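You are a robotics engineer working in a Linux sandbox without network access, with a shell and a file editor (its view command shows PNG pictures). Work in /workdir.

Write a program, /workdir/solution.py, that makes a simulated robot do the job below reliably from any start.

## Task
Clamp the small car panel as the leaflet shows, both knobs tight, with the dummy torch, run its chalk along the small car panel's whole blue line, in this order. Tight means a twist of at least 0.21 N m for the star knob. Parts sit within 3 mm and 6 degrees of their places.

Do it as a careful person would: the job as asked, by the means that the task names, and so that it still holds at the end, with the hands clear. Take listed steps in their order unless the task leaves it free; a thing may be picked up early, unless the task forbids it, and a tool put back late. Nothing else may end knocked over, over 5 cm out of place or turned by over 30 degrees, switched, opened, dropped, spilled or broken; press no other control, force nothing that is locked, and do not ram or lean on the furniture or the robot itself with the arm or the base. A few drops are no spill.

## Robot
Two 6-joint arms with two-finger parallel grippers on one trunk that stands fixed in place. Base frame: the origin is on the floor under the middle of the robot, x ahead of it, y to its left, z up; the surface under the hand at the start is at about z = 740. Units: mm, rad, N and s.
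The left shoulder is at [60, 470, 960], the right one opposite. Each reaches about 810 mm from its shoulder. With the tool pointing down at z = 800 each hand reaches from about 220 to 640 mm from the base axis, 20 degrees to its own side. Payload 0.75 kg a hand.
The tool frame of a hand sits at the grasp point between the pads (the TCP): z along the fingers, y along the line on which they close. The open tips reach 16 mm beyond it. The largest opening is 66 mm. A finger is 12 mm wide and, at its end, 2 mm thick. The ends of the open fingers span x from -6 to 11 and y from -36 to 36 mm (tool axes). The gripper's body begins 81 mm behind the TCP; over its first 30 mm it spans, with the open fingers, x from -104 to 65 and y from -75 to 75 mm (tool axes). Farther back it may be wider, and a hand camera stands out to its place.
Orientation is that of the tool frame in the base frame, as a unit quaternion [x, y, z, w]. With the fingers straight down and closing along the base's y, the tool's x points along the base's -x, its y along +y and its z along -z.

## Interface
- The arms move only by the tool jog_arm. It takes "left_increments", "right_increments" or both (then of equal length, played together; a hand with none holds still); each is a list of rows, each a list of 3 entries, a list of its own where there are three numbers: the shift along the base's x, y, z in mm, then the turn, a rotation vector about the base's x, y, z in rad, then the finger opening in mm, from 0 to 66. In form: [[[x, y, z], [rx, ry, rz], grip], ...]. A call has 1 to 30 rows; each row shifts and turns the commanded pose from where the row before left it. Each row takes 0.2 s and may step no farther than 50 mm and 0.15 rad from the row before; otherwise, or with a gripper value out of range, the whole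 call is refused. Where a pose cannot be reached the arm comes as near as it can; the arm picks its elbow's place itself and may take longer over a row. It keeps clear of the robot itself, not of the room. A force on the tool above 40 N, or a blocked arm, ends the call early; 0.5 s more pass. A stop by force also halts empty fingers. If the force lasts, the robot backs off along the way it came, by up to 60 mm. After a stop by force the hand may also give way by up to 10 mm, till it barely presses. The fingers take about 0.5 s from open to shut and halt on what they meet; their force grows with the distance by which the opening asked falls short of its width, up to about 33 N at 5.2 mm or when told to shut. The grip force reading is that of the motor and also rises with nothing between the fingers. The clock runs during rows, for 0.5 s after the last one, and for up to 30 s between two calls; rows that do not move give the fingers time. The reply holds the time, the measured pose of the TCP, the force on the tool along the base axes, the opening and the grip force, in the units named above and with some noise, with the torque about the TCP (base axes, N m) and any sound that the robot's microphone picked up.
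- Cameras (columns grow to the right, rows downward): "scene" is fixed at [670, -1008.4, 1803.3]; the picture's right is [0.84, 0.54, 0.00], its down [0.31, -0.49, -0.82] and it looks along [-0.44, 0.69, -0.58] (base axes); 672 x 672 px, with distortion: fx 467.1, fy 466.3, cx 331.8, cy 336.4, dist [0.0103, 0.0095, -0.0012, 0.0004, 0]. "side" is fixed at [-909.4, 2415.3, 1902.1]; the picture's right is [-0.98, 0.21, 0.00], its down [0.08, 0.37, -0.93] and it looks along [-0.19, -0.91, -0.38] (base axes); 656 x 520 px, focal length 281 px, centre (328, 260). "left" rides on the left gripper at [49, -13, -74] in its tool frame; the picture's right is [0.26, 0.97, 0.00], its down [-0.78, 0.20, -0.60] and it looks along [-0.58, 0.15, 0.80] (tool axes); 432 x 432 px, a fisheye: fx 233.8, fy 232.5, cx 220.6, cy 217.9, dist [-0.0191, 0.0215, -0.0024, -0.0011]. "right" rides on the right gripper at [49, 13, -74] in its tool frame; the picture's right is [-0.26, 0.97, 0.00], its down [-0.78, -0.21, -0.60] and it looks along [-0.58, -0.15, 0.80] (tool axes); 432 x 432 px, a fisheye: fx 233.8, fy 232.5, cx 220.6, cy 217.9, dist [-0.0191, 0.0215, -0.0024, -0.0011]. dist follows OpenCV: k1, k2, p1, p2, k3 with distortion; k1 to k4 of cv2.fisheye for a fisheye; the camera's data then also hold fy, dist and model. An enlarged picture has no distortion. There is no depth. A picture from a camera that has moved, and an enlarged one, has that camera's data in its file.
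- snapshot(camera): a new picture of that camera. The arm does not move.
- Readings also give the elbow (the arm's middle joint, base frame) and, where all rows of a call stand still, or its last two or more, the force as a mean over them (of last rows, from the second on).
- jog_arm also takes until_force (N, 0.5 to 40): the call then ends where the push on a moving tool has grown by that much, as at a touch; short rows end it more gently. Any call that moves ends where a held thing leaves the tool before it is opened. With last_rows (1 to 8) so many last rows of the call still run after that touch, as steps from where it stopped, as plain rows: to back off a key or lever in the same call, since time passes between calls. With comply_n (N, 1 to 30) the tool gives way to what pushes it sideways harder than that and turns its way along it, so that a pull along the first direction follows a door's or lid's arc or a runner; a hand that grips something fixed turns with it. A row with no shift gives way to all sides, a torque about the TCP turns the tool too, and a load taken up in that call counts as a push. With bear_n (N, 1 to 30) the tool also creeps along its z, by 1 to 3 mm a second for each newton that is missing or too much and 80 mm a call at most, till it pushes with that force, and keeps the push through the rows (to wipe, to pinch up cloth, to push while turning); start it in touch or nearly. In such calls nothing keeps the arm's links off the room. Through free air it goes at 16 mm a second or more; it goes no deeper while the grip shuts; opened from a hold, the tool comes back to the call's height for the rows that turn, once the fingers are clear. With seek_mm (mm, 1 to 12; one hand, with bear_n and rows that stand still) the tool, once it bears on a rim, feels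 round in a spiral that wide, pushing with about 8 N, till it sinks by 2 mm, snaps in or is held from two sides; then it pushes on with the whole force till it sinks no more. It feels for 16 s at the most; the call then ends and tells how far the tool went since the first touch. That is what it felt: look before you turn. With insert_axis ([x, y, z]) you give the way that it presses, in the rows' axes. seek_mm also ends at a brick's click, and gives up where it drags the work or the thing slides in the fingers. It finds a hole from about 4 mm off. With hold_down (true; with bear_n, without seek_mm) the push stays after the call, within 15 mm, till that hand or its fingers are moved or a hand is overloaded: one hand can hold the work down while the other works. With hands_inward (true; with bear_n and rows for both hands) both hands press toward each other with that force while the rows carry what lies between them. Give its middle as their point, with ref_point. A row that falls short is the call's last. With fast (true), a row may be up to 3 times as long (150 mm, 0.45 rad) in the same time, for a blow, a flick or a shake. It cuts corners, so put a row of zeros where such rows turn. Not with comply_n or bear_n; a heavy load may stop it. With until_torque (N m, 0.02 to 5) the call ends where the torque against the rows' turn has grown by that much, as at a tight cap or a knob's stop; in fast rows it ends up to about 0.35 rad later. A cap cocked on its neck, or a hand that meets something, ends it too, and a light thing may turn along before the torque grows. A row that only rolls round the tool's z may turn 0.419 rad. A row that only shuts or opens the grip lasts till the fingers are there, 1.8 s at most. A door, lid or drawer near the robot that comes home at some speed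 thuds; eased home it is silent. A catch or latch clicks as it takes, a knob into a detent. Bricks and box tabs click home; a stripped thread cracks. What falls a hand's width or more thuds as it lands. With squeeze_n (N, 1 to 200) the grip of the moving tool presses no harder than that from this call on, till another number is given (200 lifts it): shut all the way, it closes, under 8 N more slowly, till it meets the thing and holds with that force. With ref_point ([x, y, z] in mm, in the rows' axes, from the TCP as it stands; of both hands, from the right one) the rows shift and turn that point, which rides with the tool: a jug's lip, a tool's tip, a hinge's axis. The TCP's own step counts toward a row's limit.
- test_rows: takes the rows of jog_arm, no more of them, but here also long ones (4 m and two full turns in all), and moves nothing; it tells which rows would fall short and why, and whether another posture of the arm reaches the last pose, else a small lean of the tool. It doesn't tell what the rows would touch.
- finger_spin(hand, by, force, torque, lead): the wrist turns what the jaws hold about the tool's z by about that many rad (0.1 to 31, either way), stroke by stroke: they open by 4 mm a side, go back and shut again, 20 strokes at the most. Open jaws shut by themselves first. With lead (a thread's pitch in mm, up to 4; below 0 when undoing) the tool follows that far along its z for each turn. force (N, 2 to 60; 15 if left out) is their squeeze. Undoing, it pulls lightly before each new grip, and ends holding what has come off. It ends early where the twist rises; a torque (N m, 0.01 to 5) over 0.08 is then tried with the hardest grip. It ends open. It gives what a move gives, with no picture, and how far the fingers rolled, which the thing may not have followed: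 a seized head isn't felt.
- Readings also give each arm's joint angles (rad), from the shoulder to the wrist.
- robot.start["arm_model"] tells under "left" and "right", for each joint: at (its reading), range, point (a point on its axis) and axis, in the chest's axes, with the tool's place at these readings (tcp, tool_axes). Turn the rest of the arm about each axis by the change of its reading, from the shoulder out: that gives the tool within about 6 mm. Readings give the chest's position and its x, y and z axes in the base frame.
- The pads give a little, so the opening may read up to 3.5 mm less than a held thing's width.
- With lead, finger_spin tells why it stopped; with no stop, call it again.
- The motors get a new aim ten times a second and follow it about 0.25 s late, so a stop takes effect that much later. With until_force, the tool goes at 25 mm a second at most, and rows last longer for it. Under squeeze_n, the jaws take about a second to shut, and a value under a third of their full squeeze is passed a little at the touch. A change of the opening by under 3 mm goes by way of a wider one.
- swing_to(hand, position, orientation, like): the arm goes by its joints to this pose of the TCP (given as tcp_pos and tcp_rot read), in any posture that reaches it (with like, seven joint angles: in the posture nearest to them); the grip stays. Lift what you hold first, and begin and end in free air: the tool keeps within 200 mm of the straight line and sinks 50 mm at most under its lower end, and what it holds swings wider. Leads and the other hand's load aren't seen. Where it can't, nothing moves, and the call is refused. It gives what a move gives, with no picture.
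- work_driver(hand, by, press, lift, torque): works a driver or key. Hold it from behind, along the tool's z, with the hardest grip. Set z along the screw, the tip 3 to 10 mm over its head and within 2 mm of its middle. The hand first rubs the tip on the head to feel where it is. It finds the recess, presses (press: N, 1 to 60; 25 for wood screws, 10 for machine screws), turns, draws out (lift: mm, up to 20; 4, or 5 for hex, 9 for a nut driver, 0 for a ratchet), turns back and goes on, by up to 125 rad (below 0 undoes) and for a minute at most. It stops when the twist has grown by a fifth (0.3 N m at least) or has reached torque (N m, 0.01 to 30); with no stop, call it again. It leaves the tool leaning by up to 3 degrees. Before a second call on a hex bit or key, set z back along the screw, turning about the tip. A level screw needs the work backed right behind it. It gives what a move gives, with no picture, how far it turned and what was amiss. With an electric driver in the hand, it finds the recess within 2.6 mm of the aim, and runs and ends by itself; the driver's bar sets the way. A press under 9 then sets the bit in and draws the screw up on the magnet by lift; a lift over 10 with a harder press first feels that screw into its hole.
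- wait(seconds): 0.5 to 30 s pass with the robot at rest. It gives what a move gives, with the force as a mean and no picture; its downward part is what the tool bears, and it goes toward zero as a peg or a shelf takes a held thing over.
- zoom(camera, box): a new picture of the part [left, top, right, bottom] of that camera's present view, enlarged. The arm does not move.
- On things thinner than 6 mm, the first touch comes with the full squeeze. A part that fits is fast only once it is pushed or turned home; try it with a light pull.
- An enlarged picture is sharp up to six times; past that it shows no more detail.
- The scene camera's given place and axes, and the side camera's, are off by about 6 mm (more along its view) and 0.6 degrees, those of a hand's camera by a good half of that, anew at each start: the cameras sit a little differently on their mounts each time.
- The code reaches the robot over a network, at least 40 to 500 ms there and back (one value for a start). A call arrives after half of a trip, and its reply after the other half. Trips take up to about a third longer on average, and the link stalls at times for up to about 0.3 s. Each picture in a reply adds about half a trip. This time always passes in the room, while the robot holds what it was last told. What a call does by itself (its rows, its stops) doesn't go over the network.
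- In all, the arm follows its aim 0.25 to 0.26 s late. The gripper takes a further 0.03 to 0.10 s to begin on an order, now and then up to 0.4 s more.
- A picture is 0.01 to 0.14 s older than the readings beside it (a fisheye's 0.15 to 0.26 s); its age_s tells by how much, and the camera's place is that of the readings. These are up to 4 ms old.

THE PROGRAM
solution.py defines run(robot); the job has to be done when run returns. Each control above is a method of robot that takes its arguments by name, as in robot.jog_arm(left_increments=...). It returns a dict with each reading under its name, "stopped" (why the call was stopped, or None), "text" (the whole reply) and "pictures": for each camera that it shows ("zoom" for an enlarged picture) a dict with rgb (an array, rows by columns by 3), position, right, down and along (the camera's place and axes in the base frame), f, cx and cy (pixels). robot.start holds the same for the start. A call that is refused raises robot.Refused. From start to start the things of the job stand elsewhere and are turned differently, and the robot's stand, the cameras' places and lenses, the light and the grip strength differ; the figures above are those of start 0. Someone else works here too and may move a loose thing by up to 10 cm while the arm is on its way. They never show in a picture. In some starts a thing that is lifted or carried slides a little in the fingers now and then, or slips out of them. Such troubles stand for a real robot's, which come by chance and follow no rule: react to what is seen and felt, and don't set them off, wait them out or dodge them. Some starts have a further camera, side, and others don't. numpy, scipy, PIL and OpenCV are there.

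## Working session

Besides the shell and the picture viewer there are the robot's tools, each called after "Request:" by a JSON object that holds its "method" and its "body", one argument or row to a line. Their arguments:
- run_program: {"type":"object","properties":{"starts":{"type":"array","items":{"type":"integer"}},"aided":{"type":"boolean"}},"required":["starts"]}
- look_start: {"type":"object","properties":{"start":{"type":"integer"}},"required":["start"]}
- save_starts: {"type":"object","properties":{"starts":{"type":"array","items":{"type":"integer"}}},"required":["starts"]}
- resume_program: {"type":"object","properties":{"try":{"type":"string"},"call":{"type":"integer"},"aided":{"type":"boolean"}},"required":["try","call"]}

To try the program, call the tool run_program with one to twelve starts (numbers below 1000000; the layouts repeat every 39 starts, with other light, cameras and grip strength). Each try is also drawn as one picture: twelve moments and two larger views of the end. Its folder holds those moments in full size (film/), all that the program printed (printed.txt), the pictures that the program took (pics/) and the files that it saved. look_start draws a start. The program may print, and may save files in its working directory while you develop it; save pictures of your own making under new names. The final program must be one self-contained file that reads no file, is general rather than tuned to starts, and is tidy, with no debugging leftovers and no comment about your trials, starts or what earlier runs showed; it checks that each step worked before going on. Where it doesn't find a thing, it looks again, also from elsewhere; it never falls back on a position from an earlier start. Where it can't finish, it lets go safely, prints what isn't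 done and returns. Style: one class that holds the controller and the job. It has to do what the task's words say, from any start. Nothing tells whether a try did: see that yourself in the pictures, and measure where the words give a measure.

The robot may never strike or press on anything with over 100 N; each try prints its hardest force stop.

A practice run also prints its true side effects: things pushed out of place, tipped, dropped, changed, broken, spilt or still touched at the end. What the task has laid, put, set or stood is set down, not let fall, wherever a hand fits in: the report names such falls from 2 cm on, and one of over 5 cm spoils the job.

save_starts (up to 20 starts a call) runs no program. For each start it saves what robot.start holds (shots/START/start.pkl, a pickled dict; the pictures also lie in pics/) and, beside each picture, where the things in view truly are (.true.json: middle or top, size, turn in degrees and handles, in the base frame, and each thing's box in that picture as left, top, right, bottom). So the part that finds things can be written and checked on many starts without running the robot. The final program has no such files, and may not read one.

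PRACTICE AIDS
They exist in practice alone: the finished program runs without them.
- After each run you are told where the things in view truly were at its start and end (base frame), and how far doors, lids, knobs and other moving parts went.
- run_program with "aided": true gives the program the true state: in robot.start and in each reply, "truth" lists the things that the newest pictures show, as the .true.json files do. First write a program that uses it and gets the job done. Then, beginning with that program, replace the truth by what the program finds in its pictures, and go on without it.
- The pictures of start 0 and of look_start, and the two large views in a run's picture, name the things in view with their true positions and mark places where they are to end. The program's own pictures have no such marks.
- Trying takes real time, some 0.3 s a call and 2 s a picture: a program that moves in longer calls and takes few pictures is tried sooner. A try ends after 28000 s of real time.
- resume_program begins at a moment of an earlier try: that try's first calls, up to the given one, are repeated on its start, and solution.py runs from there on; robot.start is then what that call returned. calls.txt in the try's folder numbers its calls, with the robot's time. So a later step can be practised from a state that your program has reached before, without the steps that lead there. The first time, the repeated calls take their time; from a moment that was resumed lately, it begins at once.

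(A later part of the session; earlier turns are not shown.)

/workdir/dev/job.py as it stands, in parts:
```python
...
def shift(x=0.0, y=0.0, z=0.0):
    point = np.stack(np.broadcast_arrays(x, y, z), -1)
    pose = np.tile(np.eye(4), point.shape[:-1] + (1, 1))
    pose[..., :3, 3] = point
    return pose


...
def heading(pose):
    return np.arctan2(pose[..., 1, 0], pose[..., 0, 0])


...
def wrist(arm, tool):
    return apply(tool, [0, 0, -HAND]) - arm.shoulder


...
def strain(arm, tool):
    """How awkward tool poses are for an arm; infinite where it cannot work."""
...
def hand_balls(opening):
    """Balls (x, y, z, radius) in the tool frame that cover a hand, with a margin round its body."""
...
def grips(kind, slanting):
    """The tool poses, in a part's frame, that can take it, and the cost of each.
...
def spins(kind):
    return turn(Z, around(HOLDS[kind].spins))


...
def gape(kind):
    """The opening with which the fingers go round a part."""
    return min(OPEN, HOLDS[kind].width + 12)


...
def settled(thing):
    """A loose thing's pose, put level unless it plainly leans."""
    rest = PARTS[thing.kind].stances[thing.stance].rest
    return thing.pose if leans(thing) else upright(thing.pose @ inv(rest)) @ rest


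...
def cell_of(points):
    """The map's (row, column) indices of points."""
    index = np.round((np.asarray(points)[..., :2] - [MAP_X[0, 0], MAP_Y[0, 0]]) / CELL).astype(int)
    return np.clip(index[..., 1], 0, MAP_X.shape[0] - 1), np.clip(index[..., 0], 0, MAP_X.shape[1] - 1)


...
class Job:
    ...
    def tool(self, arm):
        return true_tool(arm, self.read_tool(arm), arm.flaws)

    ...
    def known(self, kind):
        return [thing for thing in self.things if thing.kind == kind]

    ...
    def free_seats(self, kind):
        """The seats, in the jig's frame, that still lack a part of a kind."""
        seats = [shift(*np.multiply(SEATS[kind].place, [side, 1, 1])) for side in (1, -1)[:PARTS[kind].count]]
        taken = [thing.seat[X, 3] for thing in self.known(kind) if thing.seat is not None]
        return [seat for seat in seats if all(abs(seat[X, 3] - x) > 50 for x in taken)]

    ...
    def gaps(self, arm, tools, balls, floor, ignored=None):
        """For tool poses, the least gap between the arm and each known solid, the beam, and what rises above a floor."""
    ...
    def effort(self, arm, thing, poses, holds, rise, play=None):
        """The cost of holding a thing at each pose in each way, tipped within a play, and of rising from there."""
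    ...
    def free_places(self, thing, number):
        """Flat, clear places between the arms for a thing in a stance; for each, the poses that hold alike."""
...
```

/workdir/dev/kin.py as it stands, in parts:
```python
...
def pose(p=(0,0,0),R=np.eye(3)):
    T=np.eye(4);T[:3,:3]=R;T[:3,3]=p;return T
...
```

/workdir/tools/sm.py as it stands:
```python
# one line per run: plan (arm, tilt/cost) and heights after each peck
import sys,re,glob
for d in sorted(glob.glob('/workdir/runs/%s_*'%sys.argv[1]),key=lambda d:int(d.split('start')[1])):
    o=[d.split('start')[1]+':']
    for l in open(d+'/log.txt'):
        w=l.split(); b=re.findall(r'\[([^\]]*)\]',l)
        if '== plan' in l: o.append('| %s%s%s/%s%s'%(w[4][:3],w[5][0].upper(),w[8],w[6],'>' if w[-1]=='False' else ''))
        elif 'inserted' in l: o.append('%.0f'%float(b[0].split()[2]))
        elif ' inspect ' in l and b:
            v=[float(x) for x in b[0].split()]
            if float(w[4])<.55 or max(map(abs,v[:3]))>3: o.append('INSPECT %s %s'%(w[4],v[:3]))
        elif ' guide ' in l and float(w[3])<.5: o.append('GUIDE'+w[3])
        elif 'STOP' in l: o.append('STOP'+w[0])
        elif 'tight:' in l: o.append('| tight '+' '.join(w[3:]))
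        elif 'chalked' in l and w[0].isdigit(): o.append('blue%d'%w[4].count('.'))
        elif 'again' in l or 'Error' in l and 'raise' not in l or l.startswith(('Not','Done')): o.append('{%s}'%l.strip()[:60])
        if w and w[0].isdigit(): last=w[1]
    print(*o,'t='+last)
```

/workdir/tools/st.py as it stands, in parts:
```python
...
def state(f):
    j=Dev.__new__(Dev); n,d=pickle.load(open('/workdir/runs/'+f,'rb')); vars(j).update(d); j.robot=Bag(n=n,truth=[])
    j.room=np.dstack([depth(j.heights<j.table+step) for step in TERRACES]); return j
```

Request:
{"method": "run_program", "body": {
  "starts": [8,18,7,56,48,49],
  "aided": true
}}

```text
start 8: the program ran to its end; ended at 945 s after 660 calls; force stops 0; side effects: none; picture: runs/036_start8/film.png
truly, at the start (base frame, mm): trim jig middle [620.0, 81.0, 777.0], turned 88.0 degrees; jig rail middle [490.0, 490.0, 756.0], turned -87.0 degrees; locating pin middle [600.0, 261.0, 758.0], turned 145.0 degrees; jig rail middle [493.0, 415.0, 756.0], turned -87.0 degrees; locating pin middle [412.0, 343.0, 763.0], turned -99.0 degrees; small car panel middle [641.0, 427.0, 771.0], turned -87.0 degrees; jig strap middle [358.0, -240.0, 746.0], turned -172.0 degrees; jig strap middle [465.0, -195.0, 751.0], turned -90.0 degrees; thrust collar middle [480.0, -34.0, 744.0], turned 5.0 degrees; thrust collar middle [365.0, 8.0, 744.0], turned 137.0 degrees; star knob middle [636.0, -139.0, 756.0], turned 119.0 degrees; dummy torch middle [610.0, -229.0, 810.0], turned -90.0 degrees; blue clamp tray middle [526.0, -190.0, 772.0], turned -90.0 degrees
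truly, at the end (base frame, mm): trim jig middle [620.0, 81.0, 777.0], turned 88.0 degrees; jig rail middle [624.0, 183.0, 766.0], turned 88.0 degrees; locating pin middle [632.0, -21.0, 773.0], turned 26.0 degrees; jig rail middle [618.0, -21.0, 766.0], turned 88.0 degrees; locating pin middle [638.0, 183.0, 773.0], turned -147.0 degrees; small car panel middle [635.0, 80.0, 801.0], turned -92.0 degrees; jig strap middle [379.0, -216.0, 746.0], turned 0.0 degrees; jig strap middle [578.0, 184.0, 783.0], turned 88.0 degrees; thrust collar middle [480.0, -34.0, 744.0], turned 5.0 degrees; thrust collar middle [365.0, 8.0, 744.0], turned 137.0 degrees; star knob middle [636.0, -139.0, 756.0], turned 118.0 degrees; star knob middle [714.0, -260.0, 751.0], turned 50.0 degrees; dummy torch middle [610.0, -228.0, 810.0], turned -92.0 degrees; black hose middle [458.0, -545.0, 744.0]; blue panel tray middle [541.0, 422.0, 749.0], turned -87.0 degrees; black plug middle [593.0, -495.0, 749.0], turned -90.0 degrees

start 18: the program ran to its end; ended at 510 s after 304 calls; force stops 0; side effects: none; picture: runs/036_start18/film.png
truly, at the start (base frame, mm): trim jig middle [524.0, -9.0, 777.0], turned 19.0 degrees; jig rail middle [431.0, 373.0, 756.0], turned -85.0 degrees; locating pin middle [322.0, 83.0, 758.0], turned -94.0 degrees; jig rail middle [437.0, 299.0, 756.0], turned -85.0 degrees; locating pin middle [299.0, -81.0, 758.0], turned -38.0 degrees; small car panel middle [584.0, 315.0, 771.0], turned -85.0 degrees; jig strap middle [353.0, -465.0, 746.0], turned -90.0 degrees; jig strap middle [475.0, -457.0, 746.0], turned 69.0 degrees; thrust collar middle [498.0, -200.0, 749.0], turned 97.0 degrees; thrust collar middle [309.0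, -348.0, 744.0], turned 39.0 degrees; star knob middle [443.0, -269.0, 756.0], turned 27.0 degrees; star knob middle [664.0, -227.0, 751.0], turned -98.0 degrees; dummy torch middle [567.0, -316.0, 810.0], turned -91.0 degrees; blue clamp tray middle [484.0, -274.0, 772.0], turned -91.0 degrees; blue panel tray middle [484.0, 307.0, 749.0], turned -85.0 degrees; black hose middle [408.0, -645.0, 744.0]
truly, at the end (base frame, mm): trim jig middle [524.0, -9.0, 777.0], turned 19.0 degrees; jig rail middle [621.0, 24.0, 766.0], turned 19.0 degrees; locating pin middle [626.0, 10.0, 773.0], turned 31.0 degrees; jig rail middle [429.0, -43.0, 766.0], turned 19.0 degrees; locating pin middle [433.0, -57.0, 773.0], turned -123.0 degrees; small car panel middle [584.0, 315.0, 771.0], turned -85.0 degrees; jig strap middle [353.0, -465.0, 746.0], turned -90.0 degrees; jig strap middle [475.0, -457.0, 746.0], turned 69.0 degrees; thrust collar middle [498.0, -200.0, 749.0], turned 97.0 degrees; thrust collar middle [309.0, -348.0, 744.0], turned 39.0 degrees; star knob middle [443.0, -269.0, 756.0], turned 27.0 degrees; star knob middle [664.0, -227.0, 751.0], turned -98.0 degrees; dummy torch middle [567.0, -316.0, 810.0], turned -91.0 degrees; black hose middle [408.0, -645.0, 744.0]; blue panel tray middle [484.0, 307.0, 749.0], turned -85.0 degrees; blue clamp tray middle [484.0, -274.0, 772.0], turned -91.0 degrees

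start 7: the program ran to its end; ended at 936 s after 639 calls; force stops 0; side effects: none; picture: runs/036_start7/film.png
truly, at the start (base frame, mm): trim jig middle [505.0, 45.0, 777.0], turned -90.0 degrees; jig rail middle [437.0, 435.0, 756.0], turned -90.0 degrees; locating pin middle [302.0, 188.0, 758.0], turned -10.0 degrees; jig rail middle [437.0, 360.0, 756.0], turned -90.0 degrees; small car panel middle [585.0, 365.0, 771.0], turned -90.0 degrees; jig strap middle [400.0, -280.0, 751.0], turned 125.0 degrees; jig strap middle [310.0, -199.0, 746.0], turned 155.0 degrees; thrust collar middle [325.0, -46.0, 744.0], turned 108.0 degrees; thrust collar middle [343.0, -385.0, 744.0], turned 37.0 degrees; star knob middle [665.0, -66.0, 751.0], turned 128.0 degrees; dummy torch middle [554.0, -275.0, 810.0], turned -90.0 degrees; blue clamp tray middle [470.0, -235.0, 772.0], turned -90.0 degrees; blue panel tray middle [485.0, 365.0, 749.0], turned -90.0 degrees
truly, at the end (base frame, mm): trim jig middle [505.0, 45.0, 777.0], turned -90.0 degrees; jig rail middle [505.0, -57.0, 766.0], turned -90.0 degrees; locating pin middle [491.0, 147.0, 773.0], turned -175.0 degrees; jig rail middle [505.0, 147.0, 766.0], turned -90.0 degrees; small car panel middle [491.0, 44.0, 801.0], turned -90.0 degrees; jig strap middle [551.0, 147.0, 783.0], turned -90.0 degrees; jig strap middle [551.0, -56.0, 783.0], turned -90.0 degrees; thrust collar middle [551.0, 148.0, 793.0], turned -159.0 degrees; thrust collar middle [552.0, -56.0, 793.0], turned 98.0 degrees; star knob middle [665.0, -66.0, 751.0], turned 128.0 degrees; star knob middle [552.0, -57.0, 816.0], turned 90.0 degrees; dummy torch middle [554.0, -274.0, 810.0], turned -90.0 degrees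; black hose middle [408.0, -595.0, 744.0]; blue panel tray middle [485.0, 365.0, 749.0], turned -90.0 degrees; black plug middle [543.0, -545.0, 749.0], turned -90.0 degrees; blue clamp tray middle [470.0, -235.0, 772.0], turned -90.0 degrees
truly, parts that move: brown carton left bottom flap turns from 90 (shut) to 0 (open) degrees: 0 at the start, 0 to 0 on the way, 0 at the end; brown carton left wall turns from 90 (shut) to 0 (open) degrees: 2 at the start, 2 to 2 on the way, 2 at the end; brown carton left top flap turns from 90 (shut) to 0 (open) degrees: 0 at the start, 0 to 0 on the way, 0 at the end

start 56: the program ran to its end; ended at 1999 s after 1347 calls; force stops 1, the hardest at 45 N; side effects: none; picture: runs/036_start56/film.png
truly, at the start (base frame, mm): trim jig middle [511.0, 88.0, 777.0], turned -1.0 degrees; jig rail middle [430.0, 507.0, 756.0], turned -96.0 degrees; locating pin middle [373.0, 563.0, 763.0], turned -103.0 degrees; jig rail middle [383.0, 235.0, 751.0], turned 87.0 degrees; small car panel middle [569.0, 421.0, 771.0], turned -96.0 degrees; jig strap middle [315.0, 0.0, 746.0], turned -174.0 degrees; jig strap middle [469.0, -162.0, 751.0], turned 73.0 degrees; thrust collar middle [492.0, -291.0, 744.0], turned -116.0 degrees; thrust collar middle [553.0, -338.0, 744.0], turned -154.0 degrees; star knob middle [334.0, -355.0, 751.0], turned -93.0 degrees; star knob middle [357.0, -127.0, 756.0], turned 111.0 degrees; dummy torch middle [508.0, -225.0, 810.0], turned -91.0 degrees; blue clamp tray middle [424.0, -183.0, 772.0], turned -91.0 degrees; black hose middle [408.0, -545.0, 744.0]; black plug middle [543.0, -595.0, 749.0], turned -90.0 degrees
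truly, at the end (base frame, mm): trim jig middle [511.0, 88.0, 777.0], turned -1.0 degrees; jig rail middle [613.0, 87.0, 766.0], turned -1.0 degrees; locating pin middle [409.0, 74.0, 773.0], turned -102.0 degrees; jig rail middle [409.0, 89.0, 766.0], turned -1.0 degrees; locating pin middle [614.0, 72.0, 773.0], turned -134.0 degrees; small car panel middle [512.0, 73.0, 801.0], turned 180.0 degrees; jig strap middle [409.0, 135.0, 783.0], turned -1.0 degrees; jig strap middle [614.0, 132.0, 783.0], turned -1.0 degrees; thrust collar middle [614.0, 134.0, 793.0], turned 66.0 degrees; thrust collar middle [409.0, 136.0, 793.0], turned -172.0 degrees; star knob middle [409.0, 137.0, 808.0], turned 4.0 degrees; star knob middle [613.0, 134.0, 808.0], turned 89.0 degrees; dummy torch middle [509.0, -225.0, 810.0], turned -77.0 degrees; black hose middle [408.0, -545.0, 744.0]; blue panel tray middle [470.0, 432.0, 749.0], turned -96.0 degrees; black plug middle [543.0, -495.0, 749.0], turned -90.0 degrees

start 48: the program ran to its end; ended at 2199 s after 1215 calls; force stops 0; side effects: none; picture: runs/036_start48/film.png
truly, at the start (base frame, mm): trim jig middle [529.0, 46.0, 777.0], turned -96.0 degrees; jig rail middle [446.0, 462.0, 756.0], turned -90.0 degrees; jig rail middle [446.0, 387.0, 756.0], turned -90.0 degrees; locating pin middle [372.0, 157.0, 758.0], turned 83.0 degrees; small car panel middle [594.0, 393.0, 771.0], turned -90.0 degrees; jig strap middle [662.0, -222.0, 746.0], turned -124.0 degrees; jig strap middle [455.0, -413.0, 746.0], turned -41.0 degrees; thrust collar middle [606.0, -365.0, 744.0], turned 43.0 degrees; thrust collar middle [355.0, -375.0, 744.0], turned -15.0 degrees; star knob middle [484.0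, -242.0, 756.0], turned -19.0 degrees; star knob middle [340.0, -39.0, 751.0], turned 153.0 degrees; dummy torch middle [554.0, -275.0, 810.0], turned -90.0 degrees; blue clamp tray middle [470.0, -235.0, 772.0], turned -90.0 degrees; black plug middle [543.0, -545.0, 749.0], turned -90.0 degrees; black hose middle [408.0, -595.0, 744.0]
truly, at the end (base frame, mm): trim jig middle [529.0, 46.0, 777.0], turned -96.0 degrees; jig rail middle [518.0, -55.0, 766.0], turned -96.0 degrees; locating pin middle [504.0, -54.0, 773.0], turned -113.0 degrees; jig rail middle [539.0, 148.0, 766.0], turned -96.0 degrees; locating pin middle [526.0, 149.0, 773.0], turned -178.0 degrees; small car panel middle [515.0, 47.0, 801.0], turned -96.0 degrees; jig strap middle [586.0, 142.0, 783.0], turned -96.0 degrees; jig strap middle [564.0, -60.0, 783.0], turned -96.0 degrees; thrust collar middle [586.0, 143.0, 793.0], turned 50.0 degrees; thrust collar middle [565.0, -60.0, 793.0], turned 38.0 degrees; star knob middle [565.0, -60.0, 808.0], turned 15.0 degrees; star knob middle [587.0, 142.0, 808.0], turned 115.0 degrees; black hose middle [408.0, -595.0, 744.0]; blue panel tray middle [494.0, 392.0, 749.0], turned -90.0 degrees; black plug middle [543.0, -545.0, 749.0], turned -90.0 degrees; blue clamp tray middle [470.0, -235.0, 772.0], turned -90.0 degrees

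start 49: the program ran to its end; ended at 577 s after 414 calls; force stops 0; side effects: none; picture: runs/036_start49/film.png
truly, at the start (base frame, mm): trim jig middle [440.0, 45.0, 777.0], turned -88.0 degrees; jig rail middle [439.0, 446.0, 756.0], turned -93.0 degrees; locating pin middle [316.0, 376.0, 758.0], turned 28.0 degrees; jig rail middle [435.0, 372.0, 756.0], turned -93.0 degrees; locating pin middle [496.0, 499.0, 763.0], turned 92.0 degrees; small car panel middle [583.0, 368.0, 771.0], turned -93.0 degrees; jig strap middle [377.0, -407.0, 746.0], turned -60.0 degrees; jig strap middle [601.0, -364.0, 746.0], turned 80.0 degrees; thrust collar middle [487.0, -369.0, 744.0], turned 147.0 degrees; thrust collar middle [293.0, -115.0, 744.0], turned 3.0 degrees; star knob middle [645.0, -220.0, 751.0], turned -46.0 degrees; star knob middle [623.0, -96.0, 751.0], turned -36.0 degrees; dummy torch middle [554.0, -275.0, 810.0], turned -90.0 degrees; blue clamp tray middle [470.0, -235.0, 772.0], turned -90.0 degrees; blue panel tray middle [483.0, 374.0, 749.0], turned -93.0 degrees
truly, at the end (base frame, mm): trim jig middle [440.0, 45.0, 777.0], turned -88.0 degrees; jig rail middle [443.0, -57.0, 766.0], turned -88.0 degrees; locating pin middle [429.0, -57.0, 773.0], turned 126.0 degrees; jig rail middle [435.0, 147.0, 766.0], turned -88.0 degrees; small car panel middle [425.0, 46.0, 801.0], turned -88.0 degrees; jig strap middle [488.0, -56.0, 783.0], turned -88.0 degrees; jig strap middle [601.0, -364.0, 746.0], turned 80.0 degrees; thrust collar middle [487.0, -369.0, 744.0], turned 147.0 degrees; thrust collar middle [293.0, -115.0, 744.0], turned 3.0 degrees; star knob middle [645.0, -220.0, 751.0], turned -46.0 degrees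; star knob middle [623.0, -96.0, 751.0], turned -36.0 degrees; dummy torch middle [554.0, -275.0, 810.0], turned -90.0 degrees; black hose middle [408.0, -595.0, 744.0]; blue panel tray middle [483.0, 374.0, 749.0], turned -93.0 degrees; black plug middle [543.0, -545.0, 749.0], turned -90.0 degrees; blue clamp tray middle [470.0, -235.0, 772.0], turned -90.0 degrees
```

```bash
cd /workdir; python3 tools/sm.py 036
```

```text
7: | raiL14/0.1 51 -0 | raiL9/2.9> | raiR27/0.1 58 51 0 | pinL0/1.9 13 -1 | pinL18/6.2> | pinR14/3.7 15 2 | panL27/0.1 10 -0 | strR9/2.6> | strL23/0.0 30 -0 | strR9/3.2> | strR36/0.6 30 -0 | colL23/0.0 18 -1 | colR36/0.6 18 0 | knoR36/0.3 3 -0 {Not done, as no hand can bring the knob to its place: mount } t=936
8: | raiL-27/1.9 51 -1 | raiL14/7.4> | raiR54/4.9 52 28 1 | pinL27/6.3 13 0 | pinL23/15.8> | pinR54/13.3 15 4 | panL41/21.3 GUIDE0.0 10 6 | strR18/2.7> STOP[404] {the strap left the fingers; trying again} | strR23/2.7> | strL32/0.2 GUIDE0.45 29 -0 | strR18/9.2> {the fingers were held up beside the strap; trying again} | strR9/9.2> {the strap is not where it was; trying again} | strR41/9.0 {the fingers shut on more than the strap; trying again} | strR54/7.2 {the fingers shut on more than the strap; trying again} | strR14/9.2> {the fingers shut on more than the strap; trying again} | strR-9/9.6> {the fingers shut on more than the strap; trying again} | strR41/9.7> {the fingers shut on more than the strap; trying again} | strR-13/9.7> {the fingers shut on more than the strap; trying again} | strR14/10.6> {the fingers shut on more than the strap; trying again} {Not done, as a step went wrong again and again: mount every } t=945
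18: | raiL27/0.8 52 11 0 | raiL9/4.7> | raiL54/2.2 52 1 | pinR0/2.2 20 14 -0 | pinL54/15.3 12 3 {Not done, as no hand can bring the panel to its place: mount} t=510
48: | raiL14/0.1 53 0 | raiL5/3.0> | raiR36/0.3 57 52 0 | pinL0/2.4 13 -1 | pinL18/6.4> | pinR14/3.9 14 1 | panL41/0.5 10 0 | strR36/1.3 30 16 16 16 16 -0 | strR45/4.6> | strL27/0.1 28 -1 | colR45/0.6 {the collar is not where it was; trying again} | colR36/1.1 19 0 | colR18/2.6> | colL27/0.1 18 -1 | knoL23/0.1 2 -1 | knoR32/0.2 2 1 | tight right 0.35 thread 0.0 | tight left 0.43 thread -0.4 | chaR32/0.8 49 3 blue0 t=2199
49: | raiL9/0.1 50 0 | raiL-9/3.0> | raiR18/0.0 GUIDE0.49 59 52 2 | pinL0/1.9 16 1 | pinL18/4.6> | pinR0/2.1 14 -0 | panL18/0.0 10 -0 | strR14/1.3 29 17 1 {Not done, as no hand can bring the strap to its place: mount} t=577
56: | raiL14/0.0 52 6 0 | raiL9/11.1> | raiL50/8.5 60 {the rail would not go on; trying again} | raiL45/8.8 {the rail is not where it was; trying again} | raiL45/9.0 62 51 45 INSPECT 0.77 [-0.1, -1.2, 41.2] | raiL45/12.4 52 10 11 11 12 12 INSPECT 0.51 [2.5, -3.3, 5.9] | pinL0/1.9 12 -0 | pinL45/10.5 GUIDE0.28 16 15 7 INSPECT 0.78 [4.0, -0.6, 0.3] | panL23/0.1 10 2 | strL14/0.1 37 30 1 | strR18/7.1> | strL45/4.6 37 30 0 | colR41/1.5 22 21 18 -1 | colR0/4.2> STOP[648] | colL27/1.3 17 -0 INSPECT 0.71 [3.2, -1.0, 1.1] | knoL36/0.3 3 0 | knoR41/1.0 1 -2 | tight left 0.47 thread -0.2 | tight left 0.43 thread -0.8 | chaR32/0.8 49 2 blue0 t=1999
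```

```bash
cd /workdir; ls runs/036_start49; tail -30 runs/036_start49/log.txt | cut -c1-220; cat tools/st.py; cat tools/r.sh; cat tools/hm.py
```

```text
calls.txt
dbg
film
film.png
log.txt
mark_clear.pkl
mark_panel.pkl
mark_parts.pkl
mark_pin.pkl
mark_rail.pkl
pics
printed.txt
solution.py
388 544   lower [  0.4   0.1 -11.3] [0. 0.] [ 1.3 -0.6 -0.7]
389 545   lower [ 2.1 -0.  -6.9] [ 0.2 -2.9] [-6.   0.4 -0.5]
390 546   lower [ 0.5 -0.4 -6. ] [ 0.5 -2.3] [-0.6  0.  -0.2]
391 547   lower [ 0.5 -0.4 -5.5] [ 1.8 -0.2] [-2.1 -0.6  1.2]
392 548   lower [ 0.5 -0.5 -1.4] [ 0.1 -2.8] [-4.7  0.5 -0.5]
393 549   lower [ 0.4 -0.7  0.3] [ 0.3 -1.9] [-5.8  0.  -0.2]
394 549 held strap 0.8 [-0.2 -0.2  0.3  0.1 -0.4  0.3] w 23.5 2
394 549 inserted strap [-0.1 -0.7 29.3] [ 0.1 -0.   0.1] entry 35.8
394 549   lower [  0.5  -0.6 -33.3] [0. 0.] [-5.8  0.  -0.2]
395 550   lower [  0.3  -0.3 -31.1] [0.7 1.8] [-3.8 -0.7  0.5]
396 551   lower [  0.5  -0.5 -27.9] [1.9 2.6] [-1.3 -0.7  1.7]
397 552   lower [  0.6  -0.5 -25. ] [1.4 3.7] [-1.4 -1.2  1.2]
398 553   lower [  0.5  -0.4 -21.1] [3.5 3.8] [-5.6  0.4  3.3]
399 556   lower [  0.4  -0.3 -21.1] [5.9 3.7] [-6.1  0.5  5.7]
400 556 held strap 0.79 [-0.3 -0.2  0.5  0.  -0.5  0.2] w 23.5 5
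400 556 inserted strap [ 0.1 -0.4 16.9] [0.7 0.1 0.4] entry 35.8
401 558   hover [ 1.2  0.8 -1.6] [0. 0. 0.] [-0.3  0.2 -0. ]
401 558   lower [  2.3  -0.2 -25.5] [0. 0.] [ 2.3 -0.5  1.2]
402 558   lower [  2.3  -0.1 -20.9] [ 1.1 -0.6] [-2.6 -0.3  2.3]
403 560   lower [  2.2  -0.2 -14.7] [-1.1 -2.8] [ 0.8 -1.4  0.1]
404 560   lower [  1.9  -0.2 -11.4] [-1.1 -1.8] [ 0.6 -1.2  0.1]
405 561   lower [ 2.  -0.2 -7.2] [-1.1 -1.7] [ 1.5 -0.9  0.1]
406 562   lower [ 1.8 -0.3 -5. ] [1.  0.9] [ 2.4 -0.2  1.7]
407 563   lower [ 1.5 -0.3 -4.7] [4.2 3.8] [-4.3 -0.7  5.4]
408 563 held strap 0.78 [-0.2 -0.1  0.3  0.  -0.8  0.1] w 23.5 5
408 563 inserted strap [ 0.7 -1.4  0.9] [0.5 0.2 0.2] entry 35.8
411 568 inspect strap 0.84 [-0.4  0.5  0.4 -0.1 -0.8  0. ]
Not done, as no hand can bring the strap to its place: mount every strap; mount every collar; mount every knob; tighten both knobs; chalk the blue line
411 568 route 0.6 1 [495. -53. 847.] [ 290. -470. 1042.] [ 290. -470. 1030.]
414 577 MARK clear real 997 cpu 59
import sys; sys.path.insert(0,'/workdir/dev')
from harness import *
np.set_printoptions(precision=1,suppress=True,linewidth=220)
def state(f):
    j=Dev.__new__(Dev); n,d=pickle.load(open('/workdir/runs/'+f,'rb')); vars(j).update(d); j.robot=Bag(n=n,truth=[])
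    j.room=np.dstack([depth(j.heights<j.table+step) for step in TERRACES]); return j
# lines of a run's log between two call numbers
awk -v a=$2 -v b=$3 '$1+0>=a && $1+0<=b' /workdir/runs/$1/log.txt | grep -E "${4:-.}" | cut -c1-${5:-150}
# the bench from above with the height map's contours
from sv import *
ims=[]
for run in sys.argv[1:]:
    j,P=stock(run); k=state(run+('/new_survey.pkl' if os.path.exists('/workdir/runs/%s/new_survey.pkl'%run) else '/mark_parts.pkl'))
    im=np.uint8(overlay(P,[p.image for p in P],742).clip(0,255)); im=cv2.resize(im,None,fx=2,fy=2)
    for h,c in((8,(0,255,0)),(22,(255,255,0)),(60,(255,0,255)),(150,(255,0,0))):
        cv2.drawContours(im,[2*x for x in cv2.findContours(np.uint8(k.heights>740+h),cv2.RETR_LIST,cv2.CHAIN_APPROX_NONE)[0]],-1,c,1)
    ims.append(np.ascontiguousarray(im.transpose(1,0,2)[::-1,::-1]))
save('/workdir/tmp/a.png',mosaic(ims,1))
```

View /workdir/runs/036_start49/film.png

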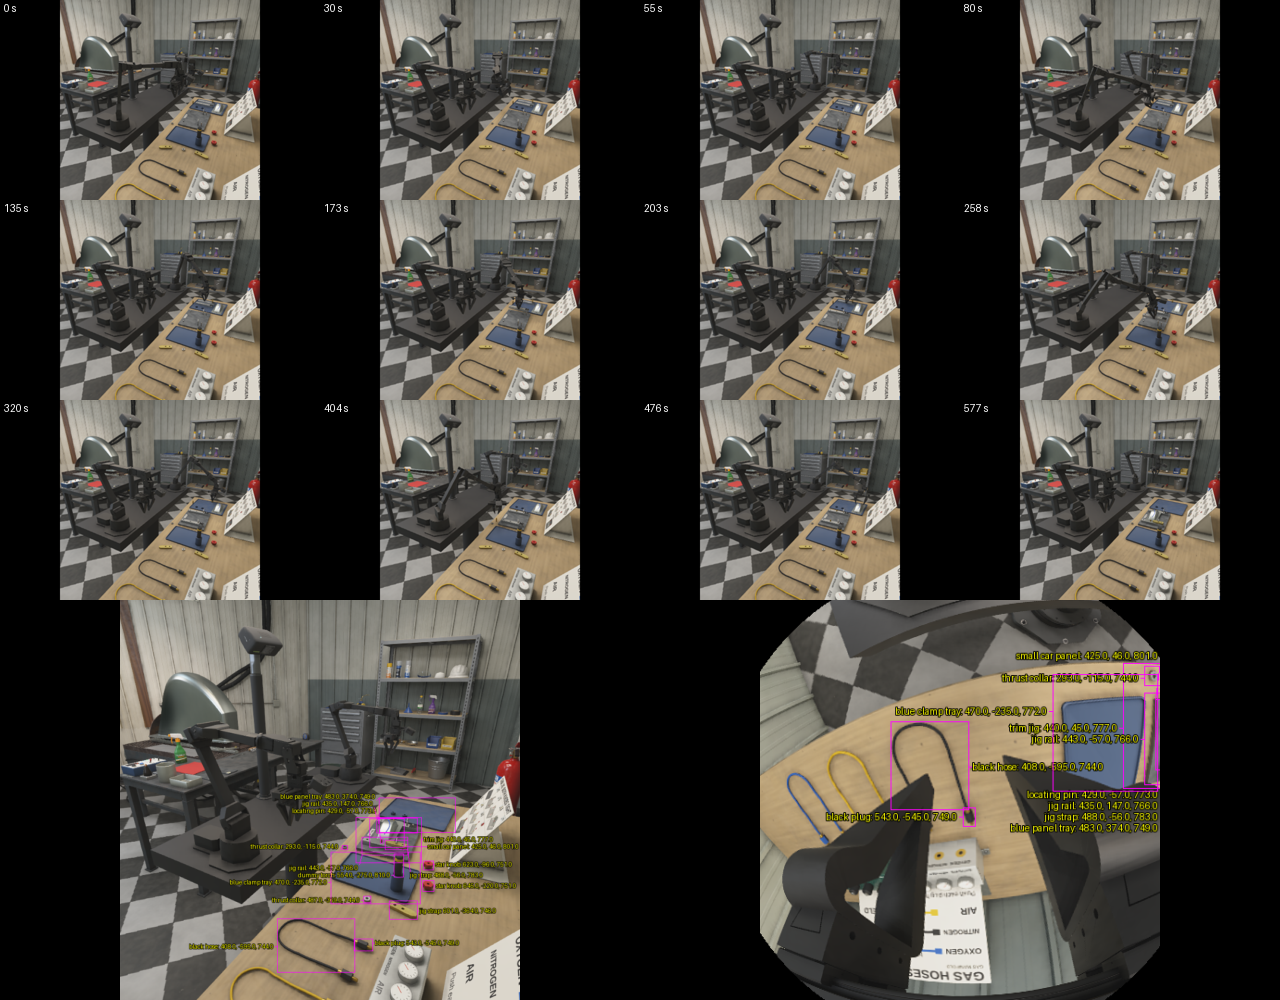

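```bash
cd /workdir; cat src/1_geom.py | sed -n '1,209p'
```

```text
"""Clamp the small car panel in the trim jig, then chalk its blue line.

Lengths are in mm and angles in rad. A pose is a 4 x 4 matrix; most helpers also take stacks of poses.
"""
from types import SimpleNamespace as Bag

import cv2
import numpy as np
from scipy.optimize import least_squares
from scipy.spatial import ConvexHull
from scipy.spatial.transform import Rotation

X, Y, Z = range(3)
norm = np.linalg.norm
inv = np.linalg.inv


# ---------------------------------------------------------------- poses

def shift(x=0.0, y=0.0, z=0.0):
    point = np.stack(np.broadcast_arrays(x, y, z), -1)
    pose = np.tile(np.eye(4), point.shape[:-1] + (1, 1))
    pose[..., :3, 3] = point
    return pose


def turn(axis, angle):
    pose = np.tile(np.eye(4), np.shape(angle) + (1, 1))
    i, j = (axis + 1) % 3, (axis + 2) % 3
    pose[..., i, i] = pose[..., j, j] = np.cos(angle)
    pose[..., j, i] = np.sin(angle)
    pose[..., i, j] = -np.sin(angle)
    return pose


def twist(six):
    """The pose of a shift and a rotation vector."""
    pose = shift(*six[:3])
    pose[:3, :3] = Rotation.from_rotvec(six[3:]).as_matrix()
    return pose


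def untwist(pose):
    return np.r_[pose[:3, 3], Rotation.from_matrix(pose[:3, :3]).as_rotvec()]


def gap(start, end):
    """The shift and the turn, in base axes, that lead from one pose to another."""
    return np.r_[end[:3, 3] - start[:3, 3], untwist(end @ inv(start))[3:]]


def nudged(pose, six):
    """The pose after a shift and a turn about its own origin, both in base axes."""
    return shift(*pose[:3, 3]) @ twist(six) @ shift(*-pose[:3, 3]) @ pose


def apply(pose, points):
    points = np.asarray(points, float)
    origin = pose[..., :3, 3] if points.ndim == 1 else pose[..., None, :3, 3]
    return points @ np.swapaxes(pose[..., :3, :3], -1, -2) + origin


def heading(pose):
    return np.arctan2(pose[..., 1, 0], pose[..., 0, 0])


def lean(pose):
    return np.arccos(np.clip(pose[..., 2, 2], -1, 1))


def upright(pose):
    return shift(*pose[:3, 3]) @ turn(Z, heading(pose))


def spread(slide, swing, frame=np.eye(4)):
    """The covariance of a pose that may slide along and swing about the axes of a frame."""
    axes = frame[:3, :3]
    lever = np.block([[axes, np.cross(frame[:3, 3], axes.T).T], [np.zeros((3, 3)), axes]])
    return lever @ np.diag(np.r_[np.ones(3) * slide, np.ones(3) * swing] ** 2) @ lever.T


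def grid(*axes):
    return [values.ravel() for values in np.meshgrid(*axes, indexing='ij')]


def around(count):
    return np.arange(count) * 2 * np.pi / count


# ---------------------------------------------------------------- arms

UPPER_ARM, FOREARM, HAND = 305.85, 300.0, 199.7
PINCH = shift(3.4, 0, 14.5)  # where the fingertips meet, in the tool frame
OPEN, REACH = 66.0, 593.0
BEAM = np.array([112, -125])  # x and z, from a shoulder, of the top front edge of the beam that bears the arms
SAGGED = np.array([0, 1, 1, 0, 0, 0])  # the sense in which the joints go when an arm sinks
FLAWS = [0.018, 0.012, 0.012, 0.04, 0.04, 0.045, 0.02, 0.04]  # usual sizes of what joint_error takes


def forward(arm, joints):
    """The tool pose for waist, shoulder, elbow, forearm roll, wrist pitch and wrist roll."""
    q = np.moveaxis(joints, -1, 0)
    return (shift(*arm.shoulder) @ turn(Z, q[0]) @ turn(Y, q[1]) @ shift(z=UPPER_ARM) @ turn(Y, q[2])
            @ shift(z=FOREARM) @ turn(Z, q[3]) @ turn(Y, q[4]) @ turn(Z, q[5]) @ shift(z=HAND))


def wrist(arm, tool):
    return apply(tool, [0, 0, -HAND]) - arm.shoulder


def inverse(arm, tool):
    """The joints for a tool pose; beyond its reach the arm points straight at it."""
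    x, y, z = np.moveaxis(wrist(arm, tool), -1, 0)
    bend = np.arccos(np.clip((x * x + y * y + z * z - UPPER_ARM ** 2 - FOREARM ** 2) / (2 * UPPER_ARM * FOREARM), -1, 1))
    waist = np.arctan2(y, x)
    dip = np.arctan2(np.hypot(x, y), z) - np.arctan2(FOREARM * np.sin(bend), UPPER_ARM + FOREARM * np.cos(bend))
    rest = turn(Y, -dip - bend) @ turn(Z, -waist) @ tool
    return np.stack([waist, dip, bend, np.arctan2(rest[..., 1, 2], rest[..., 0, 2]), lean(rest),
                     np.arctan2(rest[..., 2, 1], -rest[..., 2, 0])], -1)


def levers(joints):
    """How far the wrist stands out from the shoulder and from the elbow, in metres."""
    outer = FOREARM * np.sin(joints[..., 1] + joints[..., 2]) / 1000
    return UPPER_ARM * np.sin(joints[..., 1]) / 1000 + outer, outer


def joint_error(flaws, joints):
    """True minus read joints: six offsets, and the give of shoulder and elbow under their load."""
    error = flaws[..., :6] + 0 * joints
    error[..., 1:3] += flaws[..., 6:] * np.stack(levers(joints), -1)
    return error


def true_tool(arm, read, flaws):
    joints = inverse(arm, read)
    return forward(arm, joints + joint_error(flaws, joints))


def motor_joints(arm, tool):
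    """The joint readings at which the tool truly has this pose."""
    joints = inverse(arm, tool)
    return joints - joint_error(arm.flaws, joints)


def lead(joints, sense, load):
    """How far each motor's aim must lie ahead of a joint that moves in this sense, for weight and friction."""
    inner, outer = levers(joints)
    weight = np.array([0, (0.045 + load / 265) * inner, 0.0105 + load / 130 * outer, 0, 0.003, 0])
    friction = np.array([0.004, 0.002 + 0.026 * inner, 0.002 + 0.028 * outer, 0, 0, 0])
    return friction * sense - weight


def facing(arm, point, tilt, side=0.0, roll=0.0):
    """A tool pose at a point with the fingers down, tilted away from the shoulder."""
    waist = np.arctan2(point[1] - arm.shoulder[1], point[0] - arm.shoulder[0])
    return shift(*point) @ turn(Z, waist) @ turn(Y, np.pi - tilt) @ turn(X, side) @ turn(Z, roll)


def strain(arm, tool):
    """How awkward tool poses are for an arm; infinite where it cannot work."""
    q = np.abs(np.moveaxis(inverse(arm, tool), -1, 0))
    place = wrist(arm, tool)
    total = 2 * np.maximum((norm(place, axis=-1) - 565) / (REACH - 565), 0) ** 2
    for value, easy, limit in ((norm(place, axis=-1), 540, REACH), (-norm(place[..., :2], axis=-1), -230, -150),
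                               (q[1], 1.3, 1.39), (q[3], 1.0, 2.2), (-q[4], -0.5, -0.2), (q[4], 1.5, 2.0),
                               (q[5], 2.3, 2.9)):
        excess = np.maximum(value - easy, 0) / (limit - easy)
        total = total + np.where(excess < 1, excess ** 2, np.inf)
    return total


def within_reach(arm, tool, limit=REACH):
    place = wrist(arm, tool)
    return shift(*place * min(limit / norm(place) - 1, 0)) @ tool


def tipped(arm, tools, point, play, limit=REACH - 2):
    """Tool poses, tipped about one of their points till the wrist is within a limit.

    The columns of the play are the greatest turns allowed, as rotation vectors in base axes.
    """
    pivot, place = apply(tools, point), wrist(arm, tools)
    reach = norm(place, axis=-1, keepdims=True)
    gains = np.cross(place, arm.shoulder - pivot) / reach @ play
    gain = norm(gains, axis=-1, keepdims=True)
    swing = np.clip((reach - limit) / gain, 0, 1) * gains / gain @ play.T
    result = tools.copy()
    result[..., :3, :3] = Rotation.from_rotvec(swing).as_matrix() @ tools[..., :3, :3]
    result[..., :3, 3] += pivot - apply(result, point)
    return result


def hand_balls(opening):
    """Balls (x, y, z, radius) in the tool frame that cover a hand, with a margin round its body."""
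    balls = [(50, 0, -92, 30), (-60, 0, -114, 32), (-86, 0, -114, 31), (0, 0, -150, 50), (0, 0, -200, 55)]
    balls += [(x, y, -102, 30) for x in (-12, 12) for y in (-55, -20, 20, 55)]
    for xs, y, z, radius in (((-4, 3.4, 9), 1, 15, 1.2), ((-3, 9), 3, 7, 3), ((-4, 9), 5.5, -3, 5),
                             ((-7, 10), 9, -17, 8), ((-8, 14), 14, -42, 14), ((-10, 16), 22, -65, 22)):
        balls += [(x, side * (opening / 2 + y), z, radius) for x in xs for side in (-1, 1)]
    return np.array(balls)


def forearm_points(arm, tools):
    joints = inverse(arm, tools)
    joints[..., 3:] = 0
    return apply(forward(arm, joints), [[0, 0, -HAND - back] for back in (60, 120, 180)])
```

```bash
cd /workdir; cat > tools/why.py <<'E'
# why a plan fails: best takes and gives
from st import *
def parts(j,arm,thing,tool,rise=30):
    balls=hand_balls(gape(thing.kind)); floor=np.array([j.ground[cell_of(tool[:2,3])]])
    g=np.min([j.gaps(arm,shift(z=z)@tool[None],balls,floor,thing) for z in(0,20)],0)[:,0]
    names=['jig']+[t.kind for t in j.things if t is not thing]+['beam','map']
    return 'wrist %.0f strain %.1f'%(norm(wrist(arm,tool)),strain(arm,tool)),{n:round(float(x)) for n,x in zip(names,g) if x<5}
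if __name__=='__main__':
  j=state(sys.argv[1]); kind=sys.argv[2]
  for t in j.known(kind):
    if t.seat is not None: continue
    print(kind,t.pose[:3,3],np.degrees(heading(t.pose)),t.stance)
    ways,extra=grips(kind,True); W=(spins(kind)[:,None,None]@ways).reshape(-1,4,4)
    T=j.jig@np.concatenate([s@spins(kind) for s in j.free_seats(kind)])
    for arm in j.arms:
        c=j.effort(arm,t,settled(t),W,30); tools=settled(t)@W; s=strain(arm,tools)+np.where(tools[:,2,2]<-.42,0,np.inf)
        print(arm.name,'take',c.min(),'reachable',np.isfinite(s).sum(),'give',j.effort(arm,t,T,ways[0],SEATS[kind].entry+12,j.jig[:3,:3]*SEATS[kind].tip).min())
        ok=np.flatnonzero(np.isfinite(s))
        if len(ok):
            g=j.gaps(arm,tools[ok],hand_balls(gape(kind)),np.full(len(ok),j.ground[cell_of(t.pose[:2,3])]),t).min(0)
            for i in ok[np.argsort(-g)[:3]]: print('   ',tools[i][:3,2].round(2).tolist(),*parts(j,arm,t,tools[i]))
    print('places',len(j.free_places(t,t.stance)))
E
python3 tools/why.py 036_start49/mark_clear.pkl strap;python3 tools/why.py 036_start7/mark_clear.pkl knob;python3 tools/why.py 036_start18/mark_clear.pkl panel; python3 tools/why.py 036_start8/mark_clear.pkl knob; python3 tools/hm.py 036_start49 036_start7 036_start18 036_start8
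```

```text
strap [ 606.8 -363.1  739.6] 79.07060776798306 0
left take inf reachable 0 give 8.130618755783517e-05
right take 8.130618755783517e-05 reachable 2507 give inf
    [-0.07, 0.36, -0.93] wrist 583 strain 1.6 {}
    [-0.07, 0.2, -0.98] wrist 585 strain 1.8 {}
    [-0.0, 0.33, -0.94] wrist 569 strain 0.3 {}
places 340
knob [670.5 -67.7 739.5] 8.02798221357284 0
left take inf reachable 0 give 8.130618755783517e-05
right take inf reachable 11 give inf
    [0.6, 0.47, -0.65] wrist 571 strain 2.0 {'jig': -8, 'rail': -4, 'strap': -14, 'knob': -21, 'collar': -6, 'map': -6}
    [0.6, 0.47, -0.65] wrist 575 strain 1.6 {'jig': -10, 'rail': -3, 'strap': -13, 'knob': -22, 'collar': -1}
    [0.56, 0.44, -0.71] wrist 581 strain 3.1 {'jig': -10, 'rail': -2, 'strap': -8, 'knob': -23, 'collar': 1, 'map': 4}
places 39
panel [587.4 315.1 746.1] 94.62763931493794 0
left take 8.130618755783517e-05 reachable 5046 give inf
    [0.2, -0.0, -0.98] wrist 510 strain 0.0 {}
    [0.2, -0.02, -0.98] wrist 517 strain 0.0 {}
    [0.23, -0.1, -0.97] wrist 492 strain 0.0 {}
right take inf reachable 0 give 0.04950561130065731
places 6
knob [ 641.9 -140.9  744.9] -0.8373091896759763 0
left take inf reachable 0 give 8.130618755783517e-05
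right take 0.17939661861857895 reachable 105 give 0.14984875755859592
    [0.85, -0.01, -0.52] wrist 527 strain 0.2 {}
    [0.57, -0.16, -0.81] wrist 589 strain 3.1 {}
    [0.81, -0.01, -0.59] wrist 533 strain 0.1 {}
places 36
knob [ 717.6 -262.2  739.8] -6.898049980948204 0
left take inf reachable 0 give 8.130618755783517e-05
right take 0.5450511807460946 reachable 65 give 0.14984875755859592
    [0.39, 0.52, -0.76] wrist 582 strain 1.9 {}
    [0.39, 0.52, -0.76] wrist 585 strain 2.6 {}
    [0.42, 0.57, -0.71] wrist 577 strain 1.2 {}
places 36
```

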